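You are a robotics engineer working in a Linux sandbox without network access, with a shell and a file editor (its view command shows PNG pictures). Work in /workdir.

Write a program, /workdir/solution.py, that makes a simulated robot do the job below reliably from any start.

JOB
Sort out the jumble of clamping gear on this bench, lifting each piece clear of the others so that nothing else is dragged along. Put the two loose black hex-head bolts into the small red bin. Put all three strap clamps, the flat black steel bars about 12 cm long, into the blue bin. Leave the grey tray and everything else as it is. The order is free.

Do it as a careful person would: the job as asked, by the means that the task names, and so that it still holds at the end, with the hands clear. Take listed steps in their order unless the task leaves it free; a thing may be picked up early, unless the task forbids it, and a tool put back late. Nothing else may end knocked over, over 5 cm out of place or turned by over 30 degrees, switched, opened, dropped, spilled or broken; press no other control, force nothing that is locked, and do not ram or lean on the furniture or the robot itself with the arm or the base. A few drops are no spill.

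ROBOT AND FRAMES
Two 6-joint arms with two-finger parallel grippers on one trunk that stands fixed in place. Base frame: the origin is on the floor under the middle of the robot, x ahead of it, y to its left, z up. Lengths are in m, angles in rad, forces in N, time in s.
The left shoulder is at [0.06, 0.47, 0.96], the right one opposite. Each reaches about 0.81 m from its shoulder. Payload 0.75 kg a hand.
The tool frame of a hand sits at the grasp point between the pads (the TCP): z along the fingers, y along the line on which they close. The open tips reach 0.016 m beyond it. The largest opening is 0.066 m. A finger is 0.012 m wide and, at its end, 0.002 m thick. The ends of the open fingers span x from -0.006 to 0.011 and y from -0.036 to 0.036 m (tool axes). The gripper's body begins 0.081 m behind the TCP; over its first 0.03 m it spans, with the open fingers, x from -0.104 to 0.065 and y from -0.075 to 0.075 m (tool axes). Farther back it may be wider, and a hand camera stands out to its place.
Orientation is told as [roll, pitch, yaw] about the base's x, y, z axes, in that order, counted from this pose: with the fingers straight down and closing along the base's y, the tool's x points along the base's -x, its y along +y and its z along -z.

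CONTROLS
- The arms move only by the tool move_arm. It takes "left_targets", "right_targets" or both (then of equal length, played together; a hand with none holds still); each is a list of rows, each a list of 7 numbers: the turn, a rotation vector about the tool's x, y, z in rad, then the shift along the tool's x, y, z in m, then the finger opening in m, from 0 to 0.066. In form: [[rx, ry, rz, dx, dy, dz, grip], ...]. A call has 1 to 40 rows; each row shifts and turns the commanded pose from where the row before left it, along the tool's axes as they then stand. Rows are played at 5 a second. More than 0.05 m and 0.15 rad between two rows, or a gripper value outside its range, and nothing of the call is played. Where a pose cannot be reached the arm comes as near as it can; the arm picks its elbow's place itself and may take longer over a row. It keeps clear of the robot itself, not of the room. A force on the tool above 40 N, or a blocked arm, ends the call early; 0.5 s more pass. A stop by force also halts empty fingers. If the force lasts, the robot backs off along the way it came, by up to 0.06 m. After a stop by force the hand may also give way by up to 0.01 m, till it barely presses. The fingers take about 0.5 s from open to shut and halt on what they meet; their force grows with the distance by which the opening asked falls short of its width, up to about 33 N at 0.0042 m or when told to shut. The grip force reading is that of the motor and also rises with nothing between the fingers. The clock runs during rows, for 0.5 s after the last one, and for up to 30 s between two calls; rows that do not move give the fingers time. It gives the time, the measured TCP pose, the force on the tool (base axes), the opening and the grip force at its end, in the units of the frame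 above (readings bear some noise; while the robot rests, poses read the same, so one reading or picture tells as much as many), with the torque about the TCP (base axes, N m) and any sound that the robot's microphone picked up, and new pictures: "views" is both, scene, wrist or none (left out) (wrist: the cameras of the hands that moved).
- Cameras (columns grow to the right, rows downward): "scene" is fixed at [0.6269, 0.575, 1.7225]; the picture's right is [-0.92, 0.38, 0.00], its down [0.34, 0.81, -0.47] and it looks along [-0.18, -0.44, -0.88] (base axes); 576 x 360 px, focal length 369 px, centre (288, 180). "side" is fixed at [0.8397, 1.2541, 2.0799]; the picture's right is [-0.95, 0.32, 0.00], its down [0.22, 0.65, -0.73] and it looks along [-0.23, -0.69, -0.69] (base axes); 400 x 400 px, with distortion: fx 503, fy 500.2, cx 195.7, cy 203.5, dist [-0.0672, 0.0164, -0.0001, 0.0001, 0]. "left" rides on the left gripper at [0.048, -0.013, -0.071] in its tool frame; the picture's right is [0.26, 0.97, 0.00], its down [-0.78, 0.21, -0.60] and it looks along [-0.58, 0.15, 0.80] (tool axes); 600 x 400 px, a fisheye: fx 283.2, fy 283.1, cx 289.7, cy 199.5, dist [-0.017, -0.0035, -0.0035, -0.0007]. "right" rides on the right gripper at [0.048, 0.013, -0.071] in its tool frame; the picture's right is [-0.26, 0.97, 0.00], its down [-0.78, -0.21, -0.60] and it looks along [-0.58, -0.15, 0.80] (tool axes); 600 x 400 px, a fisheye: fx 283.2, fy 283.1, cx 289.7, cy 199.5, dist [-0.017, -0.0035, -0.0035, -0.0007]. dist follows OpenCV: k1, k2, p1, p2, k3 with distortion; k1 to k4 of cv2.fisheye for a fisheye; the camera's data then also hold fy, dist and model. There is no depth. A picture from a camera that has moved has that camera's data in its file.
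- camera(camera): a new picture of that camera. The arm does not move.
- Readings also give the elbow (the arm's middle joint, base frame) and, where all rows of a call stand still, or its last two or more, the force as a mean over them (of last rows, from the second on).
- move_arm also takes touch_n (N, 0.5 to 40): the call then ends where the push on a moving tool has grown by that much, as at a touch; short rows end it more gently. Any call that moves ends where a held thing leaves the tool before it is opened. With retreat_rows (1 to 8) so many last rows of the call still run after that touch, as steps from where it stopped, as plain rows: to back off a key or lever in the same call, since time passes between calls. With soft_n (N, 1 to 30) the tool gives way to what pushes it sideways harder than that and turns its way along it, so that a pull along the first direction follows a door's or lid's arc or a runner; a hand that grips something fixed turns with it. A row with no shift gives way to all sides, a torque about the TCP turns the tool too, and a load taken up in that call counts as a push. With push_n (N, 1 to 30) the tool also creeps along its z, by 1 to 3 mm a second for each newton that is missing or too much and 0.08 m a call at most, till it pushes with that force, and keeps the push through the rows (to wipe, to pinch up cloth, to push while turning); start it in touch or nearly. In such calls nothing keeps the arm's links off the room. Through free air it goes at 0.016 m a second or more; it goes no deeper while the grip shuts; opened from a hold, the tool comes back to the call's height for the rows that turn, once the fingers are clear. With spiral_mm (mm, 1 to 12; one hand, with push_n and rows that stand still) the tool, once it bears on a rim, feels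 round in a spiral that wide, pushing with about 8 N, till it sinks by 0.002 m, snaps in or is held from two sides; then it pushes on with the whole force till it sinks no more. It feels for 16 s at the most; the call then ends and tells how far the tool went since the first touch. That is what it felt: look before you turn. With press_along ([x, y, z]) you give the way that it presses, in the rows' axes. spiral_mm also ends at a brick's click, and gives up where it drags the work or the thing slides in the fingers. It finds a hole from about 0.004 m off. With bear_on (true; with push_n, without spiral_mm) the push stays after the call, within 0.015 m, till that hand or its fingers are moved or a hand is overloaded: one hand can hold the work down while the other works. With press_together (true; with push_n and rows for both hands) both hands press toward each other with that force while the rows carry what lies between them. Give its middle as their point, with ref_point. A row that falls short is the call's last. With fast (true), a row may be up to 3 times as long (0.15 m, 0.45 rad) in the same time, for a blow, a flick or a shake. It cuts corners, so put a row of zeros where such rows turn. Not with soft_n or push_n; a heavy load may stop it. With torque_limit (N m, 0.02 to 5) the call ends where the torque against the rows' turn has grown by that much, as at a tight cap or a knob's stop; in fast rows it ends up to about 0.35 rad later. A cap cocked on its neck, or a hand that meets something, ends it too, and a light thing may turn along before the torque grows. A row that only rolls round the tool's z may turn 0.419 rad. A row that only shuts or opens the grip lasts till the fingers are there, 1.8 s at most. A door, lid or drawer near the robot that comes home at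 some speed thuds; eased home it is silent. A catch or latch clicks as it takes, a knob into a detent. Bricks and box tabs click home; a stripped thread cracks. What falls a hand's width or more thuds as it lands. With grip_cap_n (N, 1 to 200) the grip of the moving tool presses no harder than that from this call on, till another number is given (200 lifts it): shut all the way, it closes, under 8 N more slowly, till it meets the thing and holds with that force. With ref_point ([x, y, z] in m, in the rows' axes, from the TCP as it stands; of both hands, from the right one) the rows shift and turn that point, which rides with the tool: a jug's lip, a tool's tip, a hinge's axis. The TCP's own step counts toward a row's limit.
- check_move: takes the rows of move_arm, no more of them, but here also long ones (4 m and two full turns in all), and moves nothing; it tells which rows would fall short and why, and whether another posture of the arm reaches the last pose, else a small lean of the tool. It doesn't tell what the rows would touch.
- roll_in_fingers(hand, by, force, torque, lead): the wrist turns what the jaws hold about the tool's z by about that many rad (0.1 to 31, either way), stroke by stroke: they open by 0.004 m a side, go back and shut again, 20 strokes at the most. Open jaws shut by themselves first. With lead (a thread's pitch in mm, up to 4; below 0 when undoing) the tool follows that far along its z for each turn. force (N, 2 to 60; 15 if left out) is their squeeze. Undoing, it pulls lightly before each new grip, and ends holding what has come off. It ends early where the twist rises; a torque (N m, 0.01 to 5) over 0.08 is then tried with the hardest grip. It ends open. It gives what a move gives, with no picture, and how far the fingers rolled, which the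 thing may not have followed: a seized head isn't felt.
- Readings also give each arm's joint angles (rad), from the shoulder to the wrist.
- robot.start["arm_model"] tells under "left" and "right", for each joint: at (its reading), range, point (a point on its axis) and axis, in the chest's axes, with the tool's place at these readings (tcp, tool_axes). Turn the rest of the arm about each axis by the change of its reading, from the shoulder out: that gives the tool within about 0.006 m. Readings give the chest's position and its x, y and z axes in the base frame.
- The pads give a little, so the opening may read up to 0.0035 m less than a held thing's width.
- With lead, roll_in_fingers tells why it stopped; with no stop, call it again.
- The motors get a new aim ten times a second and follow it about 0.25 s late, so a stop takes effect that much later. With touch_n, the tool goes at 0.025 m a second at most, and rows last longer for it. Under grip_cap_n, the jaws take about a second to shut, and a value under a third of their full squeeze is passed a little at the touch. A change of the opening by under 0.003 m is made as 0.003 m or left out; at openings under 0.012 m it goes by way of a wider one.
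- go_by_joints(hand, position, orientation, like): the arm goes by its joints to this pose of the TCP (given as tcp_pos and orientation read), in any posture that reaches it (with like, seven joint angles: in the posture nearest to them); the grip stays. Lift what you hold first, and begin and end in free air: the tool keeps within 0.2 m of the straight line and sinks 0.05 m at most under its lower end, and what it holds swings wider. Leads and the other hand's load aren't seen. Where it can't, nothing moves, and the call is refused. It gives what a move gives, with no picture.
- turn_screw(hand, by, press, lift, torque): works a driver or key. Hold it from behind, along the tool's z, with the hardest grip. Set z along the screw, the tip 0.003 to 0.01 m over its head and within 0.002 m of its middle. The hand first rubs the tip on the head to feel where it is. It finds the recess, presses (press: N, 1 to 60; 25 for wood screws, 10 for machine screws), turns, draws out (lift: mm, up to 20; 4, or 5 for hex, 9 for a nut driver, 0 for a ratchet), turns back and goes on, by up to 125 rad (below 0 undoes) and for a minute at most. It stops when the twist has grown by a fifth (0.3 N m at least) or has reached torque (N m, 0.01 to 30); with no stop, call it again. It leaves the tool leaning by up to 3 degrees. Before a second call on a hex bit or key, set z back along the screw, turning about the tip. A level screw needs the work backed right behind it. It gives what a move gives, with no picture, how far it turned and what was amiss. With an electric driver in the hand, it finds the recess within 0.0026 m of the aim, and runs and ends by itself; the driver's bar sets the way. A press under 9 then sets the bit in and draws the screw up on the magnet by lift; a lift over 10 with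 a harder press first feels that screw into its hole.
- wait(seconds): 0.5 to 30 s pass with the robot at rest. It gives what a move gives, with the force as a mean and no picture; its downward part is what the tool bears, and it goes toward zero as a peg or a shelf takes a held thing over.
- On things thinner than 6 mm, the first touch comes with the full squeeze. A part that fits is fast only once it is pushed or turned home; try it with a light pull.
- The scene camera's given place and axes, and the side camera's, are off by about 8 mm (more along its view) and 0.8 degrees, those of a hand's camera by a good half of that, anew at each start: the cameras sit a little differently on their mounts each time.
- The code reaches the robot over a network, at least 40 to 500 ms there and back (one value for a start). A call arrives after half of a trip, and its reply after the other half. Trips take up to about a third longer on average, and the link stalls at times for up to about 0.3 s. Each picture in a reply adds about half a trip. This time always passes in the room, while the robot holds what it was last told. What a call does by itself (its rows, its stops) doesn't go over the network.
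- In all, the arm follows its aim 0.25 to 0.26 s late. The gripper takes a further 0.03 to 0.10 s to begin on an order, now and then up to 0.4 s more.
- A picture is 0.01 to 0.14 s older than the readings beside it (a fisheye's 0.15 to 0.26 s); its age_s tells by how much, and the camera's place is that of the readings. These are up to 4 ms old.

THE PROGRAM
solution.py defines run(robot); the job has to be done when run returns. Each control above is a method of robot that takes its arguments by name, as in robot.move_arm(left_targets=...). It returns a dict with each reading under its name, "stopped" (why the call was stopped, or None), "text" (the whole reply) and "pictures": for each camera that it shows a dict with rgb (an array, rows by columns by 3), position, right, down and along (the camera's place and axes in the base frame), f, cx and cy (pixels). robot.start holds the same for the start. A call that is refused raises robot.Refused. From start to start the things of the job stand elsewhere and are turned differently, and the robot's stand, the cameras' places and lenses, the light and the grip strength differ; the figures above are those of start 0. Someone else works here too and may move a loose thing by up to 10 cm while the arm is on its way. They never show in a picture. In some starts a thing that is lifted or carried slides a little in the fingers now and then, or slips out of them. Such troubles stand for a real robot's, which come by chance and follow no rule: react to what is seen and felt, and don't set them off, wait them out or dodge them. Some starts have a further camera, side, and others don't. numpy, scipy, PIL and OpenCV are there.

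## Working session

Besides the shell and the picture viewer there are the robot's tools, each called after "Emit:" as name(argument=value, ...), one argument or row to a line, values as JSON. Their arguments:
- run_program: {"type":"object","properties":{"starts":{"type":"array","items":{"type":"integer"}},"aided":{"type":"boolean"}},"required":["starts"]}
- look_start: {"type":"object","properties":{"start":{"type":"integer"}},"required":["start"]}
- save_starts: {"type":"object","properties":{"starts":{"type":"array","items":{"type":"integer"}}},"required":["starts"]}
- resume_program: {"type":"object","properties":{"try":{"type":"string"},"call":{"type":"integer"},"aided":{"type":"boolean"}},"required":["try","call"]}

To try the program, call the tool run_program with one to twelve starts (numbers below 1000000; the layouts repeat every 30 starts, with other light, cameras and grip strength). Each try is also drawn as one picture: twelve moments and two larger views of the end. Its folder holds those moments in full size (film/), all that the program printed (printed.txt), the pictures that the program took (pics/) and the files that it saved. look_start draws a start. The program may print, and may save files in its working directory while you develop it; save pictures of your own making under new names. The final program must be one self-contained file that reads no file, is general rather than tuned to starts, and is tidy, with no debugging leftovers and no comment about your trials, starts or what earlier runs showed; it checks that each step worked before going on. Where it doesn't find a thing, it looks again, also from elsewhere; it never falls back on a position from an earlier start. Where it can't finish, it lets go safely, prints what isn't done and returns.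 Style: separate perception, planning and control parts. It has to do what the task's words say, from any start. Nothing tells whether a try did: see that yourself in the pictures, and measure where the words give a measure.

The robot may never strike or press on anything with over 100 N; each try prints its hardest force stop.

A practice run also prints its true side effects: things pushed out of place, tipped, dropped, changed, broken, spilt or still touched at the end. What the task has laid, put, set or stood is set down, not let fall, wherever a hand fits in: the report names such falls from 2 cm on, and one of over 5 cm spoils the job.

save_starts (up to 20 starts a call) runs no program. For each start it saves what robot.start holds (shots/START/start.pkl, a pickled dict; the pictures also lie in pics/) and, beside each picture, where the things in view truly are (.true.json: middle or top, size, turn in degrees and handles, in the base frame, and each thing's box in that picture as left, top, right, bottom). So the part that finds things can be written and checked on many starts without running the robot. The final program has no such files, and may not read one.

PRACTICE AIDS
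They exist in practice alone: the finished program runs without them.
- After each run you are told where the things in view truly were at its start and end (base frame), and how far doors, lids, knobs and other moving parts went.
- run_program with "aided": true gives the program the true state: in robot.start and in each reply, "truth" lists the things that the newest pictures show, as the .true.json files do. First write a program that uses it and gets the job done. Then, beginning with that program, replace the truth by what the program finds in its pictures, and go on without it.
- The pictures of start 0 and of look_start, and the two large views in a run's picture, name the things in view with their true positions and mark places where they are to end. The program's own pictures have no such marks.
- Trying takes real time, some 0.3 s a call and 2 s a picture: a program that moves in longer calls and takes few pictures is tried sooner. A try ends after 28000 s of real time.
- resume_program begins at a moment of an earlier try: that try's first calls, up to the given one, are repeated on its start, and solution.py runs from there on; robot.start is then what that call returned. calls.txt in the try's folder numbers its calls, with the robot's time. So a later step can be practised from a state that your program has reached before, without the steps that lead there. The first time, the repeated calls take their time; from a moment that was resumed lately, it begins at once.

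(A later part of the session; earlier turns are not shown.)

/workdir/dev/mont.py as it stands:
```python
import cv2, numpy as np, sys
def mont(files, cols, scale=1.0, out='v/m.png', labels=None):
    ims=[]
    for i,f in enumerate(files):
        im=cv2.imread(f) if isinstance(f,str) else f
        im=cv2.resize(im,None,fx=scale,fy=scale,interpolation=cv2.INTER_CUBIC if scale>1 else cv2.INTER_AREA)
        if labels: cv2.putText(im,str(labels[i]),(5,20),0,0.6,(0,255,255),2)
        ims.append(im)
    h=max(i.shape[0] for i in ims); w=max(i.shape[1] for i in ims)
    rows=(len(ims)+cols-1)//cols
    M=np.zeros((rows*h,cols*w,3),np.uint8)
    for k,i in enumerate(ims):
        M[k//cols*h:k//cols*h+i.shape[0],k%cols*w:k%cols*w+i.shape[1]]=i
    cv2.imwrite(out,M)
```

```bash
cd /workdir && cat src/00_head.py src/68_grasp.py src/70_control.py
```

```text
"""Sorts three strap clamps into the blue bin and two bolts into the red bin.

The parts, each building on those before it:
  geometry and shapes  poses, and solid models of the things and of the hand
  perception           fits the models to the pictures' edges, and finds where the hands truly are
  planning             chooses grasps, routes and places that keep clear of everything else
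  control              moves the soft arms along the planned paths
  steps and job        take, carry and set down one piece at a time, checking each step
"""
import collections
import copy
import itertools

import cv2
import numpy as np
from scipy.ndimage import minimum_filter1d
from scipy.spatial import ConvexHull
from scipy.spatial.transform import Rotation
# --------------------------------------------------------------------------------------
# Planning: grasps
# --------------------------------------------------------------------------------------

TIP_BEYOND_GRIP = 0.007
FIRM_DEPTH = 0.013  # how far the fingers have to reach down a piece to carry it
PLAYS = np.array([0.004, 0.006, 0.009, 0.012])  # gaps between an open finger and the piece


class Load:
    """A piece in the fingers. pose is in the tool's frame, lie in the piece's upright frame."""

    def __init__(self, piece, pose, lie):
        self.piece, self.shape, self.pose, self.lie = piece, piece.shape, pose, lie


class Grasp:
    """One way to take a piece. pose is that of the open hand in the piece's frame.

    A shallow grasp beside a wall serves only to ease the piece out, along the tool's y.
    """

    def __init__(self, cost, shut_pose, width, depth, plays, load):
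        self.cost, self.width, self.depth, self.load = cost, width, depth, load
        self.ease_out = (depth < FIRM_DEPTH) * np.sign(plays[0] - plays[1]) * 0.017
        plays = np.minimum(plays, plays.min() + 0.004)
        self.pose = shut_pose @ make_pose((0, (plays[0] - plays[1]) / 2, 0))
        self.opening = width + plays.sum()


def from_the_top(pieces):
    """The pieces in groups: those that lean on something, then the clamps, then the bolts."""
    def depth(piece):
        lies_flat = piece.pose[2, 3] < settled(piece.shape, piece.pose)[2, 3] + 0.008
        return lies_flat, not piece.shape.heavy

    return [list(group) for _, group in itertools.groupby(sorted(pieces, key=depth), depth)]


def upright_frame(pose):
    """A frame at a lying piece: x along it, y across the faces to grip, z up."""
    side = min(pose[:3, 1:3].T, key=lambda axis: abs(axis[2]))
    along = min(pose[:3, 0], np.cross(pose[:3, 0], side), key=lambda axis: abs(axis[2]))
    side = side * np.copysign(1, np.cross(along, side)[2])
    return make_pose(pose[:3, 3], np.c_[along, side, np.cross(along, side)])


def holds_on(shape, lie):
    """All ways to hold a piece, in its upright frame.

    Gives their costs and depths, the tool's poses as the fingers shut, and its poses once the
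    piece has come square to them.
    """
    waist = carry(lie, shape.waist)
    top = waist[:, 2].max()
    deepest = max(top - 0.021, lowest(lie, shape.corners) + 0.0025)
    tips, stations, steep = [deepest], [0], 0.4
    if shape.heavy:
        tips += [z for z in top - (0.016, 0.01, 0.007) if z > deepest + 0.003]
        stations, steep = (-0.015, 0, 0.015), 0.24  # a flat face tips under a sideways lean
    flip, pitch, roll, tip, station = combinations(
        (0, np.pi), np.linspace(-0.77, 0.77, 15), np.linspace(-steep, steep, 5), tips, stations)
    centres = waist.mean(0) * (1, 1, 0) + np.c_[station, 0 * tip, tip + TIP_BEYOND_GRIP]
    square = about(2, flip) @ FINGERS_DOWN @ about(1, pitch)
    shut, held = (make_pose(centres, axes) @ make_pose(-GRIP_POINT)
                  for axes in (about(0, roll) @ square, square))
    costs = (0.8 * pitch ** 2 + 0.7 * (roll / steep) ** 2 + 130 * (tip - deepest)
             + 70 * np.abs(station))
    return costs, top - tip, shut, held


def finger_room(poses, side, width, ground, obstacles):
    """For each tool pose, the cost of the room that one finger has, and the play to give it."""
    points = carry(poses[:, None], finger_points(side, width / 2 + PLAYS))
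    grounded = np.maximum(ground + 0.001 - points[..., 2].min(-1), 0)
    tightness = (crowding(points, obstacles).cumsum(-1) + 2 * (1 - PLAYS / PLAYS[-1]) ** 2
                 + (grounded / 0.004) ** 2)
    return tightness.min(-1), PLAYS[tightness.argmin(-1)]


def grasp_options(arm, piece, obstacles):
    """Grasps that the arm reaches and can lift from, best first, and few of each attitude."""
    frame = upright_frame(piece.pose)
    lie = inverse(frame) @ piece.pose
    width = np.ptp(carry(lie, piece.shape.waist)[:, 1])
    ground = frame[2, 3] + lowest(lie, piece.shape.corners)
    costs, depths, shut, held = holds_on(piece.shape, lie)
    poses = frame @ shut
    joints = arm.joints(poses)
    lifts = plumb_path(arm, poses, [0.025, 0.05], least_upper_for(piece.shape, joints[:, None]))
    costs = costs + arm.strain(joints) + arm.strain(lifts).max(-1)
    reached = np.isfinite(costs)
    costs, depths, poses, held, lifts = (v[reached] for v in (costs, depths, poses, held, lifts))

    plays = np.zeros((len(poses), 2))
    for finger, side in enumerate((1, -1)):
        tightness, plays[:, finger] = finger_room(poses, side, width, ground, obstacles)
        costs += tightness
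    costs[(depths < FIRM_DEPTH) & (plays[:, 0] == plays[:, 1])] = np.inf
    body = carry(np.concatenate([poses[:, None], arm.tool_pose(lifts[:, -1:])], 1), HAND.points)
    costs = costs + crowding(body, obstacles + [piece]).max(-1) + low_body_cost(poses)

    counts = collections.Counter()
    for i in np.argsort(costs):
        attitude = held[i, :3, :3].tobytes()
        counts[attitude] += 1
        if counts[attitude] <= 3:
            load = Load(piece, inverse(held[i]) @ lie, lie)
            yield Grasp(costs[i], inverse(piece.pose) @ poses[i], width, depths[i], plays[i], load)


def plan_lift(arm, pose, load, obstacles):
    """The way up from a grasp, which begins by drawing the piece away from its neighbours."""
    shifts = np.vstack([(0, 0), ring(0.004, 8), ring(0.008, 8)]) @ levelled(pose)[:3, :2].T
    points = carry(shifted(pose, shifts + 0.008 * UP), hand_points(0.02, load))
    shift = shifts[np.argmin(crowding(points, obstacles) + 3 * np.abs(shifts).sum(1))]
    return plumb_path(arm, shifted(pose, shift), np.linspace(0.006, 0.05, 5),
                      least_upper_for(load.shape, arm.joints(pose)))


def plan_grasp(arm, now, piece, target, obstacles, to_follow, failed):
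    """The grasp that serves best for the whole way of a piece into its bin, or None."""
    best_cost, best, tried = np.inf, None, [grasp.pose for grasp in failed]
    for grasp in grasp_options(arm, piece, obstacles):
        good_enough = best_cost < grasp.cost + 0.35 * len(tried) + 1.2 < HOPELESS
        if good_enough or grasp.cost > min(best_cost, HOPELESS):
            break
        pose = piece.pose @ grasp.pose
        eased = shifted(piece.pose, grasp.ease_out * pose[:3, 1] * (1, 1, 0))
        if any(within(grasp.pose, other, 0.012, 0.13) for other in tried):
            continue
        if grasp.ease_out and any(overlaps(piece.shape, eased, other) for other in obstacles):
            continue
        tried.append(grasp.pose)
        above = over(arm, pose, grasp.opening)[-1]
        tightness = (crowding(arm.swept(above, hand_points(FULL_OPENING)), obstacles)
                     + arm.strain(above))
        if tightness >= HOPELESS / 2:
            continue
        lifted = plan_lift(arm, pose, grasp.load, obstacles)[-1]
        if plan := plan_carry(arm, lifted, grasp.load, grasp.width, target, obstacles, to_follow):
            cost = grasp.cost + tightness + plan.cost + 0.05 * np.abs(above - now).sum()
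            if cost < best_cost:
                best_cost, best = cost, grasp
    return best
# --------------------------------------------------------------------------------------
# Control
# --------------------------------------------------------------------------------------

BRISK, GENTLE = 0.03, 0.007  # the tool's way in one row
JOINT_PACE = np.array([0.045, 0.035, 0.06, 0.1, 0.1, 0.12])
JOINT_STIFFNESS = np.array([np.inf, 265.0, 227.0, 78.0, 37.0, 10.0])
JOINT_FRICTION = np.array([0.0025, 0.01, 0.008, 0.004, 0.005, 0.004])  # as the lag that it causes
FOLLOW_RATE = 0.6  # the share of the way to its aim that a joint covers in one row
CLAMP_WEIGHT = 6.4
MOST_ROWS = 40
MOST_RESUMPTIONS = 3


class Setback(Exception):
    """A step did not work."""


class ForceStop(Setback):
    """A move was ended by the force on the tool."""


class Hand:
    """Moves one soft arm along paths of joint angles, aiming ahead by what it will lag."""

    def __init__(self, robot, side):
        self.robot, self.side = robot, side
        self.arm, self.motors = ArmModel(robot.start, side), ArmModel(robot.start, side)
        self.opening, self.load = FULL_OPENING, None
        self.take_readings(robot.start)
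        self.aim_at_reading()

    @property
    def pose(self):
        return nudged(self.reading, self.arm.offset)

    @property
    def is_empty(self):
        return self.width < 0.008

    def take_readings(self, reply):
        axes = Rotation.from_euler("xyz", reply[self.side + "_orientation"]).as_matrix()
        self.reading = make_pose(reply[self.side + "_tcp_pos"], axes @ FINGERS_DOWN)
        self.joints = self.motors.joints(self.reading)
        self.width = reply[self.side + "_gripper_width"]

    def aim_at_reading(self):
        self.aim, self.heading, self.bias = self.joints, np.zeros(6), np.zeros(6)

    def picture(self):
        return self.robot.camera(camera=self.side)["pictures"][self.side]

    def lag(self, joints):
        """How far the joints come to rest from their aim, by the way in which each last moved."""
        poses = self.motors.tool_pose(joints + np.vstack([np.zeros(6), 1e-3 * np.eye(6)]))
        falling, rising = -JOINT_FRICTION, JOINT_FRICTION.copy()
        palm = carry(poses[0], -0.1 * UP[None])[0]
        rising[UPPER] = 0.06 * np.linalg.norm((palm - self.motors.shoulder)[:2])
        lag = (falling * (1 + self.heading) + rising * (1 - self.heading)) / 2 + self.bias
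        if self.load and self.load.shape.heavy:
            levers = (poses[1:, 2, 3] - poses[0, 2, 3]) / 1e-3
            lag -= 0.6 * CLAMP_WEIGHT * levers / JOINT_STIFFNESS
        return lag

    def paced(self, path, pace):
        """The postures to pass, one a row."""
        path = dense([self.joints, *path])
        ways = np.linalg.norm(np.diff(self.motors.tool_pose(path)[:, :3, 3], axis=0), axis=1)
        spans = np.maximum((np.abs(np.diff(path, axis=0)) / JOINT_PACE).max(1), ways / pace)
        times = np.r_[0, np.cumsum(spans)]
        ticks = np.linspace(0, times[-1], int(times[-1]) + 2)
        return self.arm.stepped(np.stack([np.interp(ticks, times, angles) for angles in path.T], 1))

    def follow(self, path, pace=BRISK, may_touch=False):
        """Moves along the path and tells by how much the tool misses its end.

        Friction alone can stop a stretched arm by force; it then goes on from where it has got to.
        """
        for resumptions_left in range(MOST_RESUMPTIONS, -1, -1):
            postures = self.paced(path, pace)
            try:
                self.play(self.rows_along(postures))
                break
            except ForceStop:
                if not resumptions_left or self.joints[ELBOW] > STRETCHED:
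                    raise
                passed = np.linalg.norm((postures[:-1] - self.joints) / JOINT_PACE, axis=1).argmin()
                path = postures[passed + 1:]
        if not may_touch:
            gain = 0.5 * min(self.joints[ELBOW] / STRETCHED, 1) ** 2
            errors = np.clip(self.joints - postures[-1], -0.02, 0.02)
            self.bias = np.clip(self.bias + gain * errors, -0.05, 0.05)
        return self.reading[:3, 3] - self.motors.tool_pose(postures[-1])[:3, 3]

    def rows_along(self, postures):
        """The rows that lead through the postures; heading is the way each joint last moved."""
        trailing, rows = self.joints, []
        for before, joints in zip(postures, [*postures[1:], postures[-1]]):
            motion, step = FOLLOW_RATE * (joints - trailing), np.abs(joints - before)
            trailing = trailing + motion
            self.heading = np.clip(self.heading + motion / 8e-4, -1, 1)
            for resting, moving in ((UPPER, ELBOW), (ELBOW, UPPER)):
                if joints[ELBOW] < STRETCHED + 0.1 and step[resting] < 0.03 * step[moving] > 3e-4:
                    self.heading[resting] = 0.3 * self.heading[moving]
                    trailing[resting] = joints[resting]
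            aim = joints - self.lag(joints)
            aim[ELBOW] = max(aim[ELBOW], 0.22)
            rows += self.rows_to(aim)
        return rows

    def rows_to(self, aim):
        shift, angle = gap_between(*self.motors.tool_pose(np.array([self.aim, aim])))
        count = int(max(shift / 0.04, angle / 0.14)) + 1
        poses, self.aim = self.motors.tool_pose(np.linspace(self.aim, aim, count + 1)), aim
        steps = inverse(poses[:-1]) @ poses[1:]
        return [np.r_[turn_vector(step[:3, :3]), step[:3, 3]] for step in steps]

    def grip(self, opening):
        self.opening = min(opening, FULL_OPENING)
        self.play(np.zeros((3, 6)))

    def play(self, rows):
        """Sends rows to the robot, and checks that they were played and the load is still held."""
        rows = [[*map(float, row), float(self.opening)] for row in rows]
        for first in range(0, len(rows), MOST_ROWS):
            reply = self.robot.move_arm(**{self.side + "_targets": rows[first:first + MOST_ROWS]})
            self.take_readings(reply)
            trouble = reply["stopped"] or ("out of reach" in reply["text"] and "out of reach")
            if trouble:
                self.aim_at_reading()
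            if self.load and self.is_empty:
                raise Setback(f"the {self.load.piece.name} slipped out")
            if trouble:
                raise (ForceStop if "force" in trouble else Setback)(trouble)
```

```bash
cd /workdir && cat src/80_worker.py src/90_job.py dev/logw.py dev/build.sh
```

```text
# --------------------------------------------------------------------------------------
# The steps of one arm
# --------------------------------------------------------------------------------------

class Worker:
    """One arm with its camera. A step that does not work raises a Setback.

    way_out holds the postures by which the hand came down among the things, lowest first.
    """

    def __init__(self, hand, camera, scene):
        self.hand, self.arm, self.camera, self.scene = hand, hand.arm, camera, scene
        self.parked, self.way_out = hand.joints[UPPER] < 0, []

    @property
    def is_folded(self):
        """Whether the arm still rests with its elbow behind its shoulder."""
        return self.parked and self.hand.joints[UPPER] < 0

    def take_picture(self):
        hand, camera = self.hand, self.camera
        doubt = camera.advance(hand.picture(), hand.reading, hand.width, hand.load)
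        self.scene.estimate.loosen(camera, doubt)

    def look(self):
        self.take_picture()
        self.scene.see(self.camera)
        self.arm.offset = self.camera.offset

    def watch(self, thing, expected):
        self.look()
        if thing.pose is None or not within(thing.pose, expected, 0.008, 0.12):
            raise Setback(f"the {thing.name} is not where it was seen before")

    def travel(self, joints):
        cost, route = plan_route(self.arm, self.hand.joints, joints, FULL_OPENING,
                                 self.scene.obstacles(), detours=200)
        if cost > HOPELESS:
            raise Setback("the hand's way is not free")
        self.parked, self.way_out, self.hand.opening = False, [], FULL_OPENING
        self.hand.follow(route)

    def face(self, spots, earlier):
        """Brings the camera to see the spots from a new place, and tells whether there is one."""
        obstacles = self.scene.obstacles()
        joints = plan_look(self.arm, self.hand.joints, self.camera, spots, obstacles, earlier)
        if joints is not None:
            earlier.append((self.arm.tool_pose(joints) @ self.camera.mount)[:3, 3])
            self.travel(joints)
        return joints is not None

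    def unfold(self):
        self.parked = False
        self.hand.follow(plan_unfold(self.arm, self.hand.joints, self.scene.obstacles()))
        self.park()

    def park(self):
        if not self.parked:
            self.travel(plan_park(self.arm, self.scene.obstacles()))
            self.parked = True

    def least_upper(self):
        load = self.hand.load
        return least_upper_for(load.shape, self.hand.joints) if load else -np.inf

    def rise(self, heights, pose, may_touch=False):
        """Moves through heights above a pose, and tells by how much it misses the last."""
        path = plumb_path(self.arm, pose, heights, self.least_upper())
        return self.hand.follow(path, GENTLE, may_touch)

    def take(self, piece, grasp):
        """Comes down on a piece, looking twice on the way, and shuts the fingers on it."""
        hand, planned_for = self.hand, piece.pose
        self.travel(over(self.arm, piece.pose @ grasp.pose, grasp.opening)[-1])
        self.watch(piece, planned_for)
        pose, hand.opening = piece.pose @ grasp.pose, grasp.opening
        self.way_out = over(self.arm, pose, grasp.opening)
        hover = top_of(piece) + 0.015 - lowest(pose, hand_points(grasp.opening))
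        self.rise([hover], pose)
        self.watch(piece, planned_for)
        miss = self.rise(np.linspace(hover - 0.008, 0, 3), piece.pose @ grasp.pose, may_touch=True)
        if miss[2] > (grasp.depth if grasp.ease_out else 0.007):
            raise Setback(f"the fingers did not get down beside the {piece.name}")
        hand.grip(0.0)
        self.scene.lose(piece)
        if abs(hand.width - grasp.width) > 0.003:
            raise Setback(f"the fingers did not shut on the {piece.name} alone")
        piece.last_seen = None
        held = shifted(grasp.load.pose, -miss @ hand.pose[:3, :3] * (1, 0, 1))
        hand.load = Load(piece, held, grasp.load.lie)
        self.scene.stir(hand.pose[:3, 3])

    def lift(self):
        hand = self.hand
        hand.follow(plan_lift(self.arm, hand.pose, hand.load, self.scene.obstacles()), GENTLE)

    def feel_down(self, pose):
        """Lowers the load through a pose until it rests, and tells how far above that pose it does.

        The higher it is, the more the tool has to lag for that to count as resting.
        """
        load = self.hand.load
        clearance = lowest(pose @ load.pose, load.shape.corners) - BENCH_TOP - FLOOR
        for height in np.arange(0.003, -0.03 - clearance, -0.004):
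            lag = self.rise([height], pose, may_touch=True)[2]
            if lag > 0.0045 + 0.2 * max(clearance + height - 0.003, 0):
                break
        self.rise([0.0], self.hand.pose, may_touch=True)
        return self.hand.pose[2, 3] - pose[2, 3]

    def let_go(self):
        hand, load = self.hand, self.hand.load
        self.scene.stir(hand.pose[:3, 3])
        self.scene.place(load.piece, settled(load.shape, hand.pose @ load.pose))
        hand.load = None
        self.get_clear()

    def ease_out(self, distance):
        """Sets the load down a little farther from the wall beside it."""
        hand = self.hand
        pose = shifted(hand.pose, distance * unit(hand.pose[:3, 1] * (1, 1, 0)))
        self.rise([0.008], hand.pose)
        self.rise([0.008], pose)
        self.way_out = over(self.arm, pose, hand.width)[:-2]
        self.feel_down(pose)
        self.let_go()

    def approach(self, target, to_follow):
        """Carries the load over a container, looking on the way, and gives the way down into it."""
        hand, arm = self.hand, self.arm
        for _ in range(7):
            self.look()
            if target.pose is None:
                raise Setback(f"the {target.name} is not where it was seen before")
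            plan = plan_carry(arm, hand.joints, hand.load, hand.width, target,
                              self.scene.obstacles(), to_follow, detours=60)
            if plan is None:
                break
            if within(hand.pose, arm.tool_pose(plan.way_down[0]), 0.015, 0.15):
                return plan.way_down
            self.way_out = []
            hand.follow(up_to_rim(arm, plan.route, hand.load, target))
        raise Setback(f"there is no way into the {target.name}")

    def deliver(self, target, to_follow):
        """Sets the load down in a container, leaving room for so many more, and looks at it."""
        hand, way = self.hand, self.approach(target, to_follow)
        self.way_out = way[::-1]
        if (hand.follow(way[:-1], GENTLE)[2] > 0.02
                or self.feel_down(self.arm.tool_pose(way[-1])) > 0.025):
            raise Setback(f"the way down into the {target.name} is blocked")
        self.let_go()
        hand.grip(FULL_OPENING)
        self.look()

    def put_down_here(self):
        self.way_out = [self.hand.joints]
        self.feel_down(self.hand.pose)
        self.let_go()

    def get_clear(self):
        """Takes the hand back up from among the things, with nothing in it but its load."""
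        hand, arm = self.hand, self.arm
        if hand.load and hand.is_empty:
            hand.load.piece.last_seen, hand.load = hand.pose @ hand.load.pose, None
        if not hand.load and hand.opening == 0:
            hand.grip(hand.width + RELEASE_PLAY)
        higher = [joints for joints in self.way_out
                  if arm.tool_pose(joints)[2, 3] > hand.pose[2, 3] + 0.008]
        if higher:
            path = arm.with_upper_arm(np.array(higher), self.least_upper())
            hand.follow([hand.joints, *path[arm.leeway(path) > -0.02]], 2 * GENTLE)
        self.way_out = []
# --------------------------------------------------------------------------------------
# The job
# --------------------------------------------------------------------------------------

MOST_STEPS = 120
MOST_SURVEYS = 6
MOST_PICKS = 8  # of one piece
MOST_DELIVERIES = 6  # after one pick


class Job:
    """Chooses what to do next. Each kind of step tells whether there was anything for it to do."""

    def __init__(self, robot):
        self.robot, pictures = robot, robot.start["pictures"]
        hands = [Hand(robot, side) for side in ("left", "right")]
        eyes = [HandCamera(hand.side, pictures[hand.side], hand.reading, hand.width)
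                for hand in hands]
        self.fixed_cameras = [Camera(name, pictures[name])
                              for name in ("scene", "side") if name in pictures]
        self.scene = scene = Scene(self.fixed_cameras + eyes)
        self.workers = [Worker(hand, eye, scene) for hand, eye in zip(hands, eyes)]
        self.active, self.set_back = self.workers[0], False
        self.targets = (dict.fromkeys(scene.clamps, scene.blue_bin)
                        | dict.fromkeys(scene.bolts, scene.red_bin))
        self.picks, self.searches = collections.Counter(), collections.Counter()
        self.failed = {piece: [] for piece in scene.pieces}
        self.surveys, self.viewpoints, self.deliveries, self.delivered = 0, [], 0, set()

    def undone(self):
        return [piece for piece, target in self.targets.items() if not lies_in(piece, target)]

    def to_follow(self, piece):
        return sum(other.shape is piece.shape and other is not piece for other in self.undone())

    def workers_near(self, place):
        """Both arms, with the nearer one first. The one at work has a head start."""
        return sorted(self.workers, key=lambda worker: (np.linalg.norm(worker.arm.shoulder - place)
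                                                        - 0.15 * (worker is self.active)))

    def call_out(self, worker):
        """Gives the room over the bench to one arm."""
        for other in self.workers:
            if other is not worker:
                other.park()
        self.active = worker
        return worker

    def find_fixtures(self):
        self.scene.find_fixtures()
        for worker in self.workers:
            worker.arm.offset = worker.camera.offset

    def unfold(self):
        """Brings out an arm that is folded back, once it is known where the chucks hang."""
        for worker in self.workers:
            if worker.is_folded and self.scene.beam.pose is not None:
                self.call_out(worker).unfold()
                return True
        return False

    def survey(self):
        """Looks for missing large things with all cameras, then again from other places."""
        if all(thing.pose is not None for thing in self.scene.fixtures):
            self.surveys = 0
            return False
        if self.surveys >= (1 if self.active.hand.load else MOST_SURVEYS):
            return False
        self.surveys += 1
        if self.surveys == 2:
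            self.call_out(self.active).park()
        elif self.surveys > 2:
            worker = self.call_out(self.workers[self.surveys % 2])
            half = shifted(WORK_AREA, (0, np.copysign(0.25, worker.arm.shoulder[1]), 0))
            worker.face(spots_around(half, (0.25, 0.25), 0.08), self.viewpoints)
        for camera in self.fixed_cameras:
            camera.take(self.robot.camera(camera=camera.name)["pictures"][camera.name])
        for worker in self.workers:
            worker.take_picture()
        self.find_fixtures()
        return True

    def seek(self, thorough):
        """Looks for a missing piece: at first near where it should be, and later all around."""
        for piece in self.scene.pieces:
            lead = self.scene.tray.pose if piece.last_seen is None else piece.last_seen
            if piece.pose is None and lead is not None and self.searches[piece] <= thorough:
                self.searches[piece] += 1
                areas = self.scene.areas_around(lead[:3, 3])
                everywhere = thorough and piece not in self.delivered
                for spots, walled in areas if everywhere else areas[:2]:
                    if self.search_area(piece, spots, 0.5 if walled else 0.56):
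                        self.searches[piece] = 0
                        break
                return True
        return False

    def search_area(self, piece, spots, least_score):
        """Looks at an area from several places, and tells whether the piece was found."""
        near, other = self.workers_near(spots.mean(0))
        if np.linalg.norm(other.arm.shoulder - spots.mean(0)) > 0.7:
            other = near
        viewpoints = []
        for worker in (near, near, near, other):
            if self.call_out(worker).face(spots[::len(spots) // 40], viewpoints):
                worker.look()
                if len(viewpoints) > 1:
                    tilting = len(viewpoints) > 2
                    self.scene.find_pieces(worker.camera, spots, least_score, tilting)
            if piece.pose is not None:
                return True
        return False

    def choose(self):
        """The piece to take next, with its arm and grasp: high ones first, then far ones."""
        pieces = [piece for piece in self.undone() if piece.pose is not None
                  and self.targets[piece].pose is not None and self.picks[piece] < MOST_PICKS]
        for choice, layer in itertools.product((0, 1), from_the_top(pieces)):
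            options = []
            for piece in layer:
                target, obstacles = self.targets[piece], self.scene.obstacles(piece)
                worker = self.workers_near(target.pose[:3, 3])[choice]
                grasp = plan_grasp(worker.arm, worker.hand.joints, piece, target, obstacles,
                                   self.to_follow(piece), self.failed[piece])
                if grasp:
                    reach = np.linalg.norm(piece.pose[:3, 3] - worker.arm.shoulder)
                    order = bool(grasp.ease_out), -reach if piece.shape.heavy else grasp.cost
                    options.append((order, worker, piece, grasp))
            if options:
                return min(options, key=lambda option: option[0])[1:]
        return None

    def pick(self):
        if not (chosen := self.choose()):
            return False
        worker, piece, grasp = chosen
        self.picks[piece] += 1
        self.deliveries = 0
        self.delivered.discard(piece)
        self.failed[piece].append(grasp)
        self.call_out(worker).take(piece, grasp)
        self.failed[piece].clear()
        if grasp.ease_out and self.picks[piece] <= MOST_PICKS // 2:
            worker.ease_out(grasp.ease_out)
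        else:
            worker.lift()
        return True

    def unload(self):
        """Brings the held piece into its bin; failing that, back into the tray or just down."""
        worker, load = self.active, self.active.hand.load
        if not load:
            return False
        self.deliveries += 1
        if self.deliveries <= MOST_DELIVERIES:
            worker.deliver(self.targets[load.piece], self.to_follow(load.piece))
            self.delivered.add(load.piece)
        elif self.deliveries == MOST_DELIVERIES + 1:
            worker.deliver(self.scene.tray, 0)
        else:
            worker.put_down_here()
        return True

    def recover(self):
        if not self.set_back:
            return False
        self.scene.stir(self.active.hand.pose[:3, 3])
        self.active.get_clear()
        self.set_back = False
        return True

    def withdraw(self):
        self.call_out(self.active).park()
        return False

    def repeat(self, steps, most):
        """Again and again, takes the first of the steps that has anything to do."""
        for _ in range(most):
            try:
                if not any(step() for step in steps):
                    return
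            except (Setback, self.robot.Refused) as setback:
                print(f"Setback: {setback}")
                self.set_back = True

    def run(self):
        self.find_fixtures()
        self.repeat([self.recover, self.unfold, self.survey, self.unload, lambda: self.seek(False),
                     self.pick, lambda: self.seek(True)], MOST_STEPS)
        self.repeat([self.recover, self.unload, self.withdraw], 3 * MOST_DELIVERIES)
        for piece in self.undone():
            print(f"Not done: a {piece.name} is not seen in the {self.targets[piece].name}.")


def run(robot):
    Job(robot).run()
import pickle,time,traceback
LOG=[]; CALLS=[]; OUT=open('out.txt','w'); JOB=[]
def P(*a): print(*a,file=OUT,flush=True)
I=lambda v:(np.asarray(v)*1e3).round().astype(int)
class Tap:
    def __init__(s,r): s.r=r; s.start=r.start; s.Refused=r.Refused; CALLS.append(('start',None,r.start)); s.truth=r.start.get('truth')
    def camera(s,**k): x=s.r.camera(**k); CALLS.append(('camera',k,x)); s.truth=x.get('truth'); return x
    def move_arm(s,**k): x=s.r.move_arm(**k); CALLS.append(('move',k,x)); return x
_f=Hand.follow
def follow(s,path,pace=BRISK,may_touch=False):
    q0=s.joints
    try: m=_f(s,path,pace,may_touch)
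    except Setback as e: P('  STOP',len(CALLS)-1,e,s.joints.round(2),'dq',I(path[-1]-q0)); raise
    P('   ',s.side[0],'c%d t%.0f'%(len(CALLS)-1,s.t),'q',I(s.joints[:3]),'e',I(s.joints-path[-1]),'mm',I(m),'F',s.F,'w',s.width); return m
Hand.follow=follow
_t=Hand.take_readings
def tr(s,r): _t(s,r); s.F=round(np.linalg.norm(r[s.side+'_contact_force'])); s.t=r['t']
Hand.take_readings=tr
def short(sc,t): return (t.name[:4] if t in sc.fixtures else t.name[0]+str(sc.pieces.index(t)))
def where(p): return '%s %d'%(I(p[:3,3]),np.degrees(np.arctan2(p[1,0],p[0,0])))+('' if p[2,2]>.99 else ' z%s'%p[2,:3].round(2))
_l=Worker.look
def look(s):
    h=s.hand; sc=s.scene; before=h.load and h.load.pose; t0=time.time(); prior=[t.pose for t in sc.fixtures+sc.pieces]; cov=sc.estimate.covariance.copy(); off=s.camera.offset; last=s.camera.reading
    _l(s); v=s.camera.view
    P('  look',len(LOG),'c%d'%(len(CALLS)-1),I(h.pose[:3,3]),I(s.arm.offset),' '.join('%s:%.2f'%(short(sc,t),x) for t in sc.known() for x in [sc.support(t,v)] if x<1),'%.1fs'%(time.time()-t0))
    LOG.append(dict(call=len(CALLS)-1,pose=h.pose,mount=s.camera.mount,width=h.width,reading=h.reading,side=h.side,load=h.load and (h.load.piece.name,h.load.pose),load0=before,things=[(t.name,t.pose) for t in sc.known()],prior=prior,cov=cov,off=off,last=last))
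Worker.look=look
def wrap(cls,name,show):
    f=getattr(cls,name)
    def g(s,*a,**k):
        m=show(s,*a,**k)
        if m is not None: P(name.upper(),m)
        try: return f(s,*a,**k)
        except Setback as e:
            if cls is Job: P('SETBACK',e)
            raise
    setattr(cls,name,g)
for n in ('survey','unload','seek','pick','recover','withdraw'): wrap(Job,n,lambda s,*a:None)
wrap(Scene,'lose',lambda s,t:short(s,t))
wrap(Scene,'place',lambda s,t,p:None if getattr(s,'quiet',0) else short(s,t)+' '+where(p))
wrap(Worker,'take',lambda s,p,g:'%s %s cost %.1f %s lean %s'%(short(s.scene,p),where(p.pose),g.cost,I([g.opening,g.depth,g.ease_out]),(p.pose@g.pose)[2,:2].round(2)))
wrap(Worker,'deliver',lambda s,t,n:t.name)
wrap(Worker,'face',lambda s,sp,e:I(sp.mean(0)))
_ff=Scene.find_fixtures
def ff(s):
    s.quiet=1; t0=time.time(); _ff(s); s.quiet=0; P('FIXTURES',[t.pose is not None and where(t.pose) for t in s.fixtures],'%.0fs'%(time.time()-t0))
Scene.find_fixtures=ff
_c=Search.candidates
def cand(s,spots,*a):
    f=_c(s,spots,*a)
    if not getattr(JOB[0].scene,'quiet',0): P('      cand',len(s.views),'; '.join('%.2f %s'%(a,where(p)) for a,p in f[:4]))
    return f
Search.candidates=cand
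_pc=plan_carry
def plan_carry(arm,start,load,*a,**k):
    r=_pc(arm,start,load,*a,**k)
    if JOB[0].active.hand.load: P('      carry',r and '%.1f to %s'%(r[0],where(arm.tool_pose(r[2][-1])@load.pose)))
    return r
def run(robot):
    t0=time.time()
    try: JOB.append(Job(Tap(robot))); (main(JOB[0]) if 'main' in globals() else JOB[0].run())
    except Exception as e: P(traceback.format_exc()); print(traceback.format_exc()[-300:])
    finally: P('END %.0fs real %.0fs cpu'%(time.time()-t0,time.process_time())); pickle.dump((LOG,CALLS),open('log.pkl','wb'))
#!/bin/bash
# build.sh OUT [extra files]
cd /workdir; out=$1; shift
python3 - "$out" "$@" <<'P'
import sys,glob
parts=[open(f).read().strip('\n') for f in sorted(glob.glob('src/*.py'))+sys.argv[2:]]
open(sys.argv[1],'w').write('\n\n\n'.join(parts)+'\n')
P
```

```bash
cd /workdir && awk '/TAKE b3 \[376/{f=1} f' runs/026_start117/out.txt | grep -v cand | cut -c1-170 | head -120; cat dev/tools.py
```

```text
TAKE b3 [376 -77 790] -121 cost 2.1 [27 14  0] lean [ 0.29 -0.2 ]
    r c92 t262 q [ 813  624 1443] e [ 3  1 -2 -4 -5 16] mm [0 2 0] F 7 w 0.0661
  look 22 c93 [375 -84 880] [  1  -1   3  39  48 -25] tray:0.87 b3:0.79 b4:0.75 1.9s
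    r c94 t266 q [ 811  700 1478] e [ 1 -7  6  1 -2 -4] mm [-1  0  2] F 8 w 0.0269
  look 23 c95 [371 -85 836] [  1   0   3  39  45 -29] tray:0.83 b3:0.82 b4:0.83 1.5s
    r c96 t269 q [ 810  781 1487] e [ 0 -4 -2 -7  2  6] mm [1 0 2] F 8 w 0.0269
LOSE b3
  STOP 98 the bolt slipped out [0.8  0.69 1.46 0.3  0.77 2.69] dq [  0 -98 -27 -46 118  60]
SETBACK the bolt slipped out
    r c100 t277 q [ 808  630 1433] e [-2  0  2 -2  6 -3] mm [ 0 -2 -1] F 11 w 0.0109
FACE [405 -16 776]
    r c101 t283 q [1102  673 1186] e [ 4 -5  7 -7 -3 10] mm [-1  0  1] F 21 w 0.0661
  look 24 c102 [331 -32 922] [  1  -3   0  13  66 -32] tray:0.93 1.8s
FACE [405 -16 776]
    r c103 t287 q [ 957  385 1788] e [ 1 -3 -1 -9 -3  7] mm [1 1 2] F 18 w 0.0661
  look 25 c104 [ 339 -101  902] [  2  -4   0   9  49 -42] tapp:0.69 tray:0.89 b4:0.78 2.2s
PLACE b3 [ 407 -115  790] -168
TAKE b4 [434 -71 790] -70 cost 3.1 [27 14  0] lean [0.29 0.2 ]
    r c105 t300 q [ 744  737 1249] e [-2  1 -2 13 -1 -5] mm [0 1 0] F 4 w 0.0661
  look 26 c106 [438 -76 882] [  2   0   2  29  58 -29] tray:0.82 b3:0.72 b4:0.78 1.8s
    r c107 t304 q [ 751  799 1306] e [ 0 -3  3  6 -5 -7] mm [0 1 1] F 7 w 0.0269
  look 27 c108 [437 -80 835] [  2  -1   2  31  56 -30] tray:0.76 b4:0.79 2.1s
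    r c109 t307 q [ 755  872 1317] e [ 3 -5  1 -2 -2  4] mm [0 1 2] F 11 w 0.0269
LOSE b4
    r c111 t311 q [ 764  789 1295] e [ 3 11 -4 -6  7  7] mm [-2  0 -5] F 11 w 0.0147
DELIVER red bin
  look 28 c112 [432 -78 842] [  2  -1   2  31  57 -31] tray:0.73 2.1s
      carry 4.0 to [ 459 -375  791] -87
    r c113 t317 q [ 441  463 1569] e [ -4  -4   6  14  -2 -15] mm [-1  0  1] F 8 w 0.0147
  look 29 c114 [ 443 -251  908] [  1   0   2  55  55 -33]  1.7s
      carry 1.9 to [ 461 -375  791] -97
    r c115 t321 q [ 131  451 1686] e [ -4   3   3  13  -1 -14] mm [-1  0 -1] F 19 w 0.0147
  look 30 c116 [ 459 -381  879] [  2   3   1  56  39 -33] red :0.90 2.5s
      carry 0.8 to [ 460 -375  791] -97
    r c117 t324 q [ 131  564 1720] e [ 0  1 -7  5  5 -3] mm [2 1 1] F 6 w 0.0147
    r c118 t326 q [ 131  612 1738] e [ 0 -2 -1  9  2 -7] mm [0 1 1] F 7 w 0.0147
    r c119 t328 q [ 132  615 1740] e [ 0 -8 -1  9  1 -9] mm [2 1 4] F 11 w 0.0147
    r c120 t329 q [ 131  620 1741] e [  0 -12  -1   7   2  -6] mm [2 1 5] F 15 w 0.0147
    r c121 t330 q [ 130  620 1741] e [-1  0  0  3  0 -3] mm [0 0 0] F 7 w 0.0147
PLACE b4 [ 463 -374  790] -97
    r c123 t334 q [ 132  453 1672] e [ 0  2  2  1 -4  2] mm [ 0  0 -1] F 11 w 0.0255
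  look 31 c125 [ 459 -383  883] [  1   3   1  59  32 -33] red :0.90 b4:0.68 1.8s
TAKE b3 [ 406 -115  790] -168 cost 7.3 [27 14  0] lean [-0.03 -0.2 ]
    r c127 t348 q [ 758  692 1261] e [  3 -12   3 -11  -3   8] mm [1 0 5] F 8 w 0.0658
  look 32 c128 [ 396 -119  887] [ -2   0   2  39  44 -25] tray:0.85 b3:0.88 1.7s
    r c129 t352 q [ 750  775 1294] e [ -1   2 -11  -6   8   4] mm [2 0 2] F 7 w 0.0266
  look 33 c130 [ 402 -115  839] [ -1   0   2  39  43 -29] tray:0.84 b3:0.89 1.7s
    r c131 t355 q [ 755  813 1322] e [  3 -32  -8   9   5   3] mm [ 3  7 18] F 24 w 0.0262
SETBACK the fingers did not get down beside the bolt
    r c132 t358 q [ 747  704 1268] e [-4 -3 11 -3 -8 -1] mm [ 0 -3 -2] F 11 w 0.0266
TAKE b3 [ 407 -114  790] -168 cost 6.5 [27 14  0] lean [ 0.19 -0.2 ]
    r c133 t360 q [ 802  599 1465] e [-1  0  1  3 -3 -4] mm [0 0 0] F 21 w 0.0658
  look 34 c134 [ 400 -115  878] [  0   1   0  32  39 -32] tray:0.85 b3:0.79 1.7s
    r c135 t363 q [ 801  656 1525] e [ 0 -6  1  0  1  3] mm [0 0 3] F 7 w 0.0266
  look 35 c136 [ 397 -116  838] [  1   2   0  30  40 -34] tray:0.84 b3:0.80 1.6s
    r c137 t367 q [ 806  707 1540] e [  6 -33 -11   3  -3   4] mm [ 4  9 19] F 24 w 0.0259
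SETBACK the fingers did not get down beside the bolt
    r c138 t369 q [ 799  591 1477] e [-1  5 -4 -1  3 -2] mm [ 1  0 -1] F 11 w 0.0266
TAKE b3 [ 406 -115  790] -167 cost 6.9 [23 14  0] lean [-0.03 -0.  ]
    r c139 t373 q [ 822  750 1173] e [ 2 -5  4 -6 -4  6] mm [0 0 1] F 9 w 0.0658
  look 36 c140 [ 398 -113  881] [  1   5   0  41  42 -29] tray:0.83 b3:0.88 1.6s
    r c141 t377 q [ 816  808 1233] e [-1  0 -2  0  1 -2] mm [1 0 1] F 8 w 0.0227
  look 37 c142 [ 399 -118  836] [  1   6   0  38  41 -31] b3:0.91 1.4s
    r c143 t380 q [ 817  850 1258] e [  2 -22  -8   8   2   3] mm [ 2  6 13] F 17 w 0.022
SETBACK the fingers did not get down beside the bolt
    r c144 t382 q [ 818  750 1186] e [ 2  4  1 -3  2  5] mm [-1 -1 -2] F 10 w 0.0227
TAKE b3 [ 405 -117  790] -168 cost 7.9 [27 14  0] lean [ 0.4 -0. ]
    r c145 t386 q [ 937  562 1575] e [ 2 -4  2 -5  3 10] mm [-1  0  1] F 20 w 0.0655
  look 38 c146 [ 396 -119  880] [  3   4   2   6  37 -41] tray:0.77 b3:0.80 1.9s
    r c147 t390 q [ 935  639 1637] e [  3  -1  -2 -10   4  12] mm [0 1 1] F 8 w 0.0266
  look 39 c148 [ 394 -118  833] [  5   3   2   6  35 -42] tray:0.74 b3:0.77 1.5s
    r c149 t393 q [ 943  696 1645] e [  7 -28  -7   3 -10 -13] mm [ 2 10 16] F 18 w 0.0259
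SETBACK the fingers did not get down beside the bolt
    r c150 t395 q [ 931  551 1606] e [-1 -2  2  5  2 -5] mm [-1 -1  0] F 10 w 0.0266
TAKE b3 [ 403 -117  790] -168 cost 7.2 [25 14  0] lean [ 0.19 -0.  ]
    r c151 t400 q [ 868  626 1418] e [ -5   5 -11  10   0  -9] mm [3 2 1] F 9 w 0.0655
  look 40 c152 [ 396 -115  881] [  5   5   5  25  39 -36] tray:0.76 b3:0.82 1.7s
    r c153 t403 q [ 878  696 1484] e [  4  -1   4   1 -11  -1] mm [-1  2  0] F 7 w 0.0255
  look 41 c154 [ 393 -119  833] [  6   4   4  27  38 -37] b3:0.82 1.5s
    r c155 t406 q [ 878  764 1494] e [ 2 -9 -2  2 -7 -3] mm [2 4 5] F 12 w 0.0252
LOSE b3
  STOP 157 the bolt slipped out [ 0.89  0.69  1.44 -0.2   0.86 -2.39] dq [ 14 -83 -54  27 136 -27]
SETBACK the bolt slipped out
    r c159 t414 q [ 876  624 1438] e [ 1  2  0  7  5 -5] mm [-2  0 -1] F 11 w 0.0109
FACE [405 -22 776]
    r c160 t422 q [1092  637 1249] e [ 1 -2  0 -9  1  2] mm [ 1 -1  1] F 21 w 0.0661
  look 42 c161 [336 -29 921] [  7  10  -1  21  63 -15] tray:0.91 1.6s
FACE [405 -22 776]
    r c162 t431 q [ 547  339 1662] e [ -7 -15  16  20  -6 -17] mm [-2 -2  3] F 4 w 0.0661
  look 43 c163 [ 414 -165  952] [  9  17   3  39  45 -16] tray:0.83 2.0s
PLACE b3 [388 -96 790] -165
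TAKE b3 [387 -96 790] -165 cost 2.0 [27 14  0] lean [0.29 0.2 ]
    r c164 t441 q [1031  656 1414] e [  6   4  -9 -10  -2  14] mm [1 4 1] F 7 w 0.0661
  look 44 c165 [ 374 -100  877] [  6  12   1   0  46 -29] tray:0.89 b3:0.73 1.6s
    r c166 t444 q [1013  720 1463] e [-2  1 -1 -7 -3  4] mm [2 0 0] F 8 w 0.0269
  look 45 c167 [ 379 -100  836] [  6  11   1  -5  43 -29] b3:0.83 1.5s
    r c168 t448 q [1014  792 1475] e [ 0 -7 -6 -3  5 -1] mm [2 2 5] F 14 w 0.0262
LOSE b3
    r c170 t452 q [1018  705 1452] e [ 1 11 -3  0  7  6] mm [-1 -1 -5] F 11 w 0.0147
DELIVER red bin
  look 46 c171 [378 -98 845] [  6  11   2  -7  40 -29]  1.8s
      carry 2.4 to [ 416 -390  791] 92
    r c172 t458 q [ 708  399 1684] e [-1 -5  7 12 -7 -7] mm [-2  0 -1] F 10 w 0.0147
  look 47 c173 [ 398 -269  915] [  2   4   8  -3  54 -46] red :0.87 2.3s
      carry 1.8 to [ 416 -390  791] 92
    r c174 t462 q [ 415  428 1767] e [-3  0 -2  7 -8 -8] mm [1 1 0] F 7 w 0.0147
  look 48 c175 [ 414 -380  880] [ -1   4   5  14  59 -50] red :0.83 2.0s
      carry 0.7 to [ 416 -390  791] 92
    r c176 t466 q [ 429  556 1804] e [ 5  0  3  0 -4  5] mm [-1  2 -1] F 7 w 0.0147
    r c177 t468 q [ 426  605 1808] e [ 1 -6 -2  5  3 -4] mm [1 1 3] F 10 w 0.0147
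    r c178 t469 q [ 427  607 1809] e [  2 -14  -3   3   9  -5] mm [1 1 6] F 20 w 0.0147
    r c179 t470 q [ 427  607 1808] e [0 0 0 0 0 0] mm [0 0 0] F 9 w 0.0147
PLACE b3 [ 418 -387  790] 92
    r c181 t474 q [ 424  438 1752] e [-1  5 -1  2  4  2] mm [-1 -1 -1] F 11 w 0.0255
  look 49 c183 [ 415 -382  880] [ -2   3   3  19  52 -50] red :0.68 b3:0.57 b4:0.76 1.6s
    r c184 t482 q [ 296  417 1505] e [-4 -3  5  2  5 -7] mm [-2 -2  0] F 9 w 0.0658
END 954s real 117s cpu
import sys; sys.path.insert(0,'/workdir/dev')
from mont import *; from truth import *; from sol import *
SECOND_BEAM=BESIDE_BEAM[0][1]
def true_pose(t):
    n=t['name']; c=np.array(t['centre']); R=turn([0,0,np.radians(t.get('yaw',0))])
    if 'tray' in n: return TRAY,make_pose([*c[:2],BENCH_TOP],R)
    if n=='reject bin': return RED_BIN,make_pose([*c[:2],BENCH_TOP],R@turn([0,0,np.pi/2]))
    if n=='parts bin': return BLUE_BIN,make_pose([*c[:2],BENCH_TOP],R@turn([0,0,np.pi/2]))
    if 'strap' in n: return CLAMP,make_pose(c+R@[.0025,0,-.0025],R@turn([0,0,np.pi]))
    if 'bolt' in n: return BOLT,make_pose(c+R@[-.007,0,-.0003],R@turn([0,.08,0]))
    return None,None
def true_things(T):
    out=[]
    for t in T:
        sh,p=true_pose(t)
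        if sh is not None: out.append(Thing(t['name'],sh,p))
        if sh is TRAY:
            c=p[:3,3]
            out.append(Thing('beam',BEAM,make_pose(c+[.385,.39,0],turn([0,0,np.arctan2(-.487,-.276)]))@make_pose([.6,0,0])))
    return out
def draw(view,things,k=1.5,blockers=None):
    im=cv2.resize(view.rgb[...,::-1],None,fx=k,fy=k,interpolation=cv2.INTER_CUBIC)
    cs,_=cv2.findContours(view.clear.astype(np.uint8),cv2.RETR_LIST,cv2.CHAIN_APPROX_SIMPLE)
    cv2.polylines(im,[((c+.5)*k).astype(np.int32) for c in cs],True,(255,255,0),1)
    for t in things:
        o=outline_of(view,t,blockers or things).match(1.5)
        for p,h in zip(o.pixels,o.hits()): cv2.circle(im,tuple(((p+.5)*k-.5).round().astype(int)),1,(0,255,0) if h>.5 else (255,0,255),-1)
    return im
def read_pose(r,side): return make_pose(r[side+'_tcp_pos'],Rotation.from_euler('xyz',r[side+'_orientation']).as_matrix()@FINGERS_DOWN)
SH={'report tray':TRAY,'reject bin':RED_BIN,'parts bin':BLUE_BIN,'strap clamp':CLAMP,'long hex bolt':BOLT,'tapping arm':BEAM,'beam':BEAM,'tray':TRAY,'red bin':RED_BIN,'blue bin':BLUE_BIN,'bolt':BOLT}
def logview(e):
    v=View(e['pic']); v.pose=e['pose']@e['mount']; m=inverse(e['mount'])
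    v.clear=v.lens_area&~v.cover(finger_shape(e['width']).solids,m,4)
    if e['load']: v.clear&=~v.cover(SH[e['load'][0]].solids,m@e['load'][1],6)
    return v,[Thing(n,SH[n],p) for n,p in e['things'] if n not in('bench','beam')]
def log(name): return pickle.load(open(f'/workdir/runs/{name}/log.pkl','rb'))
I=lambda v:(np.asarray(v)*1e3).round().astype(int)
np.set_printoptions(linewidth=200,suppress=True,precision=3)
def regview(s,c):
    pose,m=pickle.load(open('/workdir/dev/reg.pkl','rb'))[s,c]; v=View(start(s)['pictures'][c]); v.pose=pose
    if v.fisheye: v.clear=v.lens_area&~v.cover(finger_shape(.0659).solids,inverse(m),4)
    return v
def crop(v,T,k=4,size=(400,300),blockers=None):
    im=draw(v,T,k,blockers); c=v.pixels(carry(inverse(v.pose),T[0].pose[None,:3,3]))[0]*k
    return cv2.getRectSubPix(im,size,(float(c[0]),float(c[1])))
import functools,glob
@functools.lru_cache(2)
def runlog(name):
    d=sorted(glob.glob(f'/workdir/runs/{name}'))[-1]; return pickle.load(open(d+'/log.pkl','rb'))
def lv(name,i):
    L,C=runlog(name); e=dict(L[i]); r=C[e['call']][2]; e['pic']=r['pictures'][e['side']]; v,T=logview(e); return v,T,e,r.get('truth')
def sheet(name,looks,out,k=1,cols=2):
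    ims=[]
    for i in looks:
        v,T,e,_=lv(name,i); im=draw(v,T,k)
        if e['load']:
            v.clear=v.lens_area&~v.cover(finger_shape(e['width']).solids,inverse(e['mount']),4)
            for p in Outline(v,SH[e['load'][0]],e['pose']@e['load'][1]).match(1.5).pixels: cv2.circle(im,tuple((p*k).round().astype(int)),2,(0,255,255),-1)
        cv2.putText(im,str(i),(5,25),0,.8,(0,255,255),2); ims.append(im)
    while len(ims)%cols: ims.append(0*ims[0])
    cv2.imwrite('/workdir/v/'+out,np.vstack([np.hstack(ims[i:i+cols]) for i in range(0,len(ims),cols)]))
def cmp(name,looks=None):
    L,C=runlog(name)
    for i in looks or range(len(L)):
        e=L[i]; A=true_things(C[e['call']][2]['truth']); out=[]
        for n,p in e['things']:
            c=[t for t in A if t.shape is SH[n]]
            if c:
                t=min(c,key=lambda t:gap_between(t.pose,p)[0]); q=facing(p,t.pose); d=twist_between(t.pose,q)
                if np.linalg.norm(d[:3])<.05: out.append('%s%s %d,%d,%d'%(n[:2],'*'*int(t.shape.rank==PIECE and (q!=p).any()),*I(d[[0,1,5]])))
        print(i,' | '.join(out))
def moves(name,thr=.003,skip=('arm','rag','drawer')):
    """true displacements between calls (aided runs)"""
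    L,C=runlog(name); last={}
    for i,(k,a,r) in enumerate(C):
        T=[t for t in r.get('truth',[]) if not any(s in t['name'] for s in skip)]
        for n in {t['name'] for t in T}:
            cur=[np.array(t['centre']) for t in T if t['name']==n]
            if 'bin' in n or 'tray' in n:
                if n in last and np.linalg.norm(cur[0]-last[n])>thr: print(' c%d'%i,k,n,I(cur[0]-last[n]))
                if n not in last or np.linalg.norm(cur[0]-last[n])>thr: last[n]=cur[0]
```

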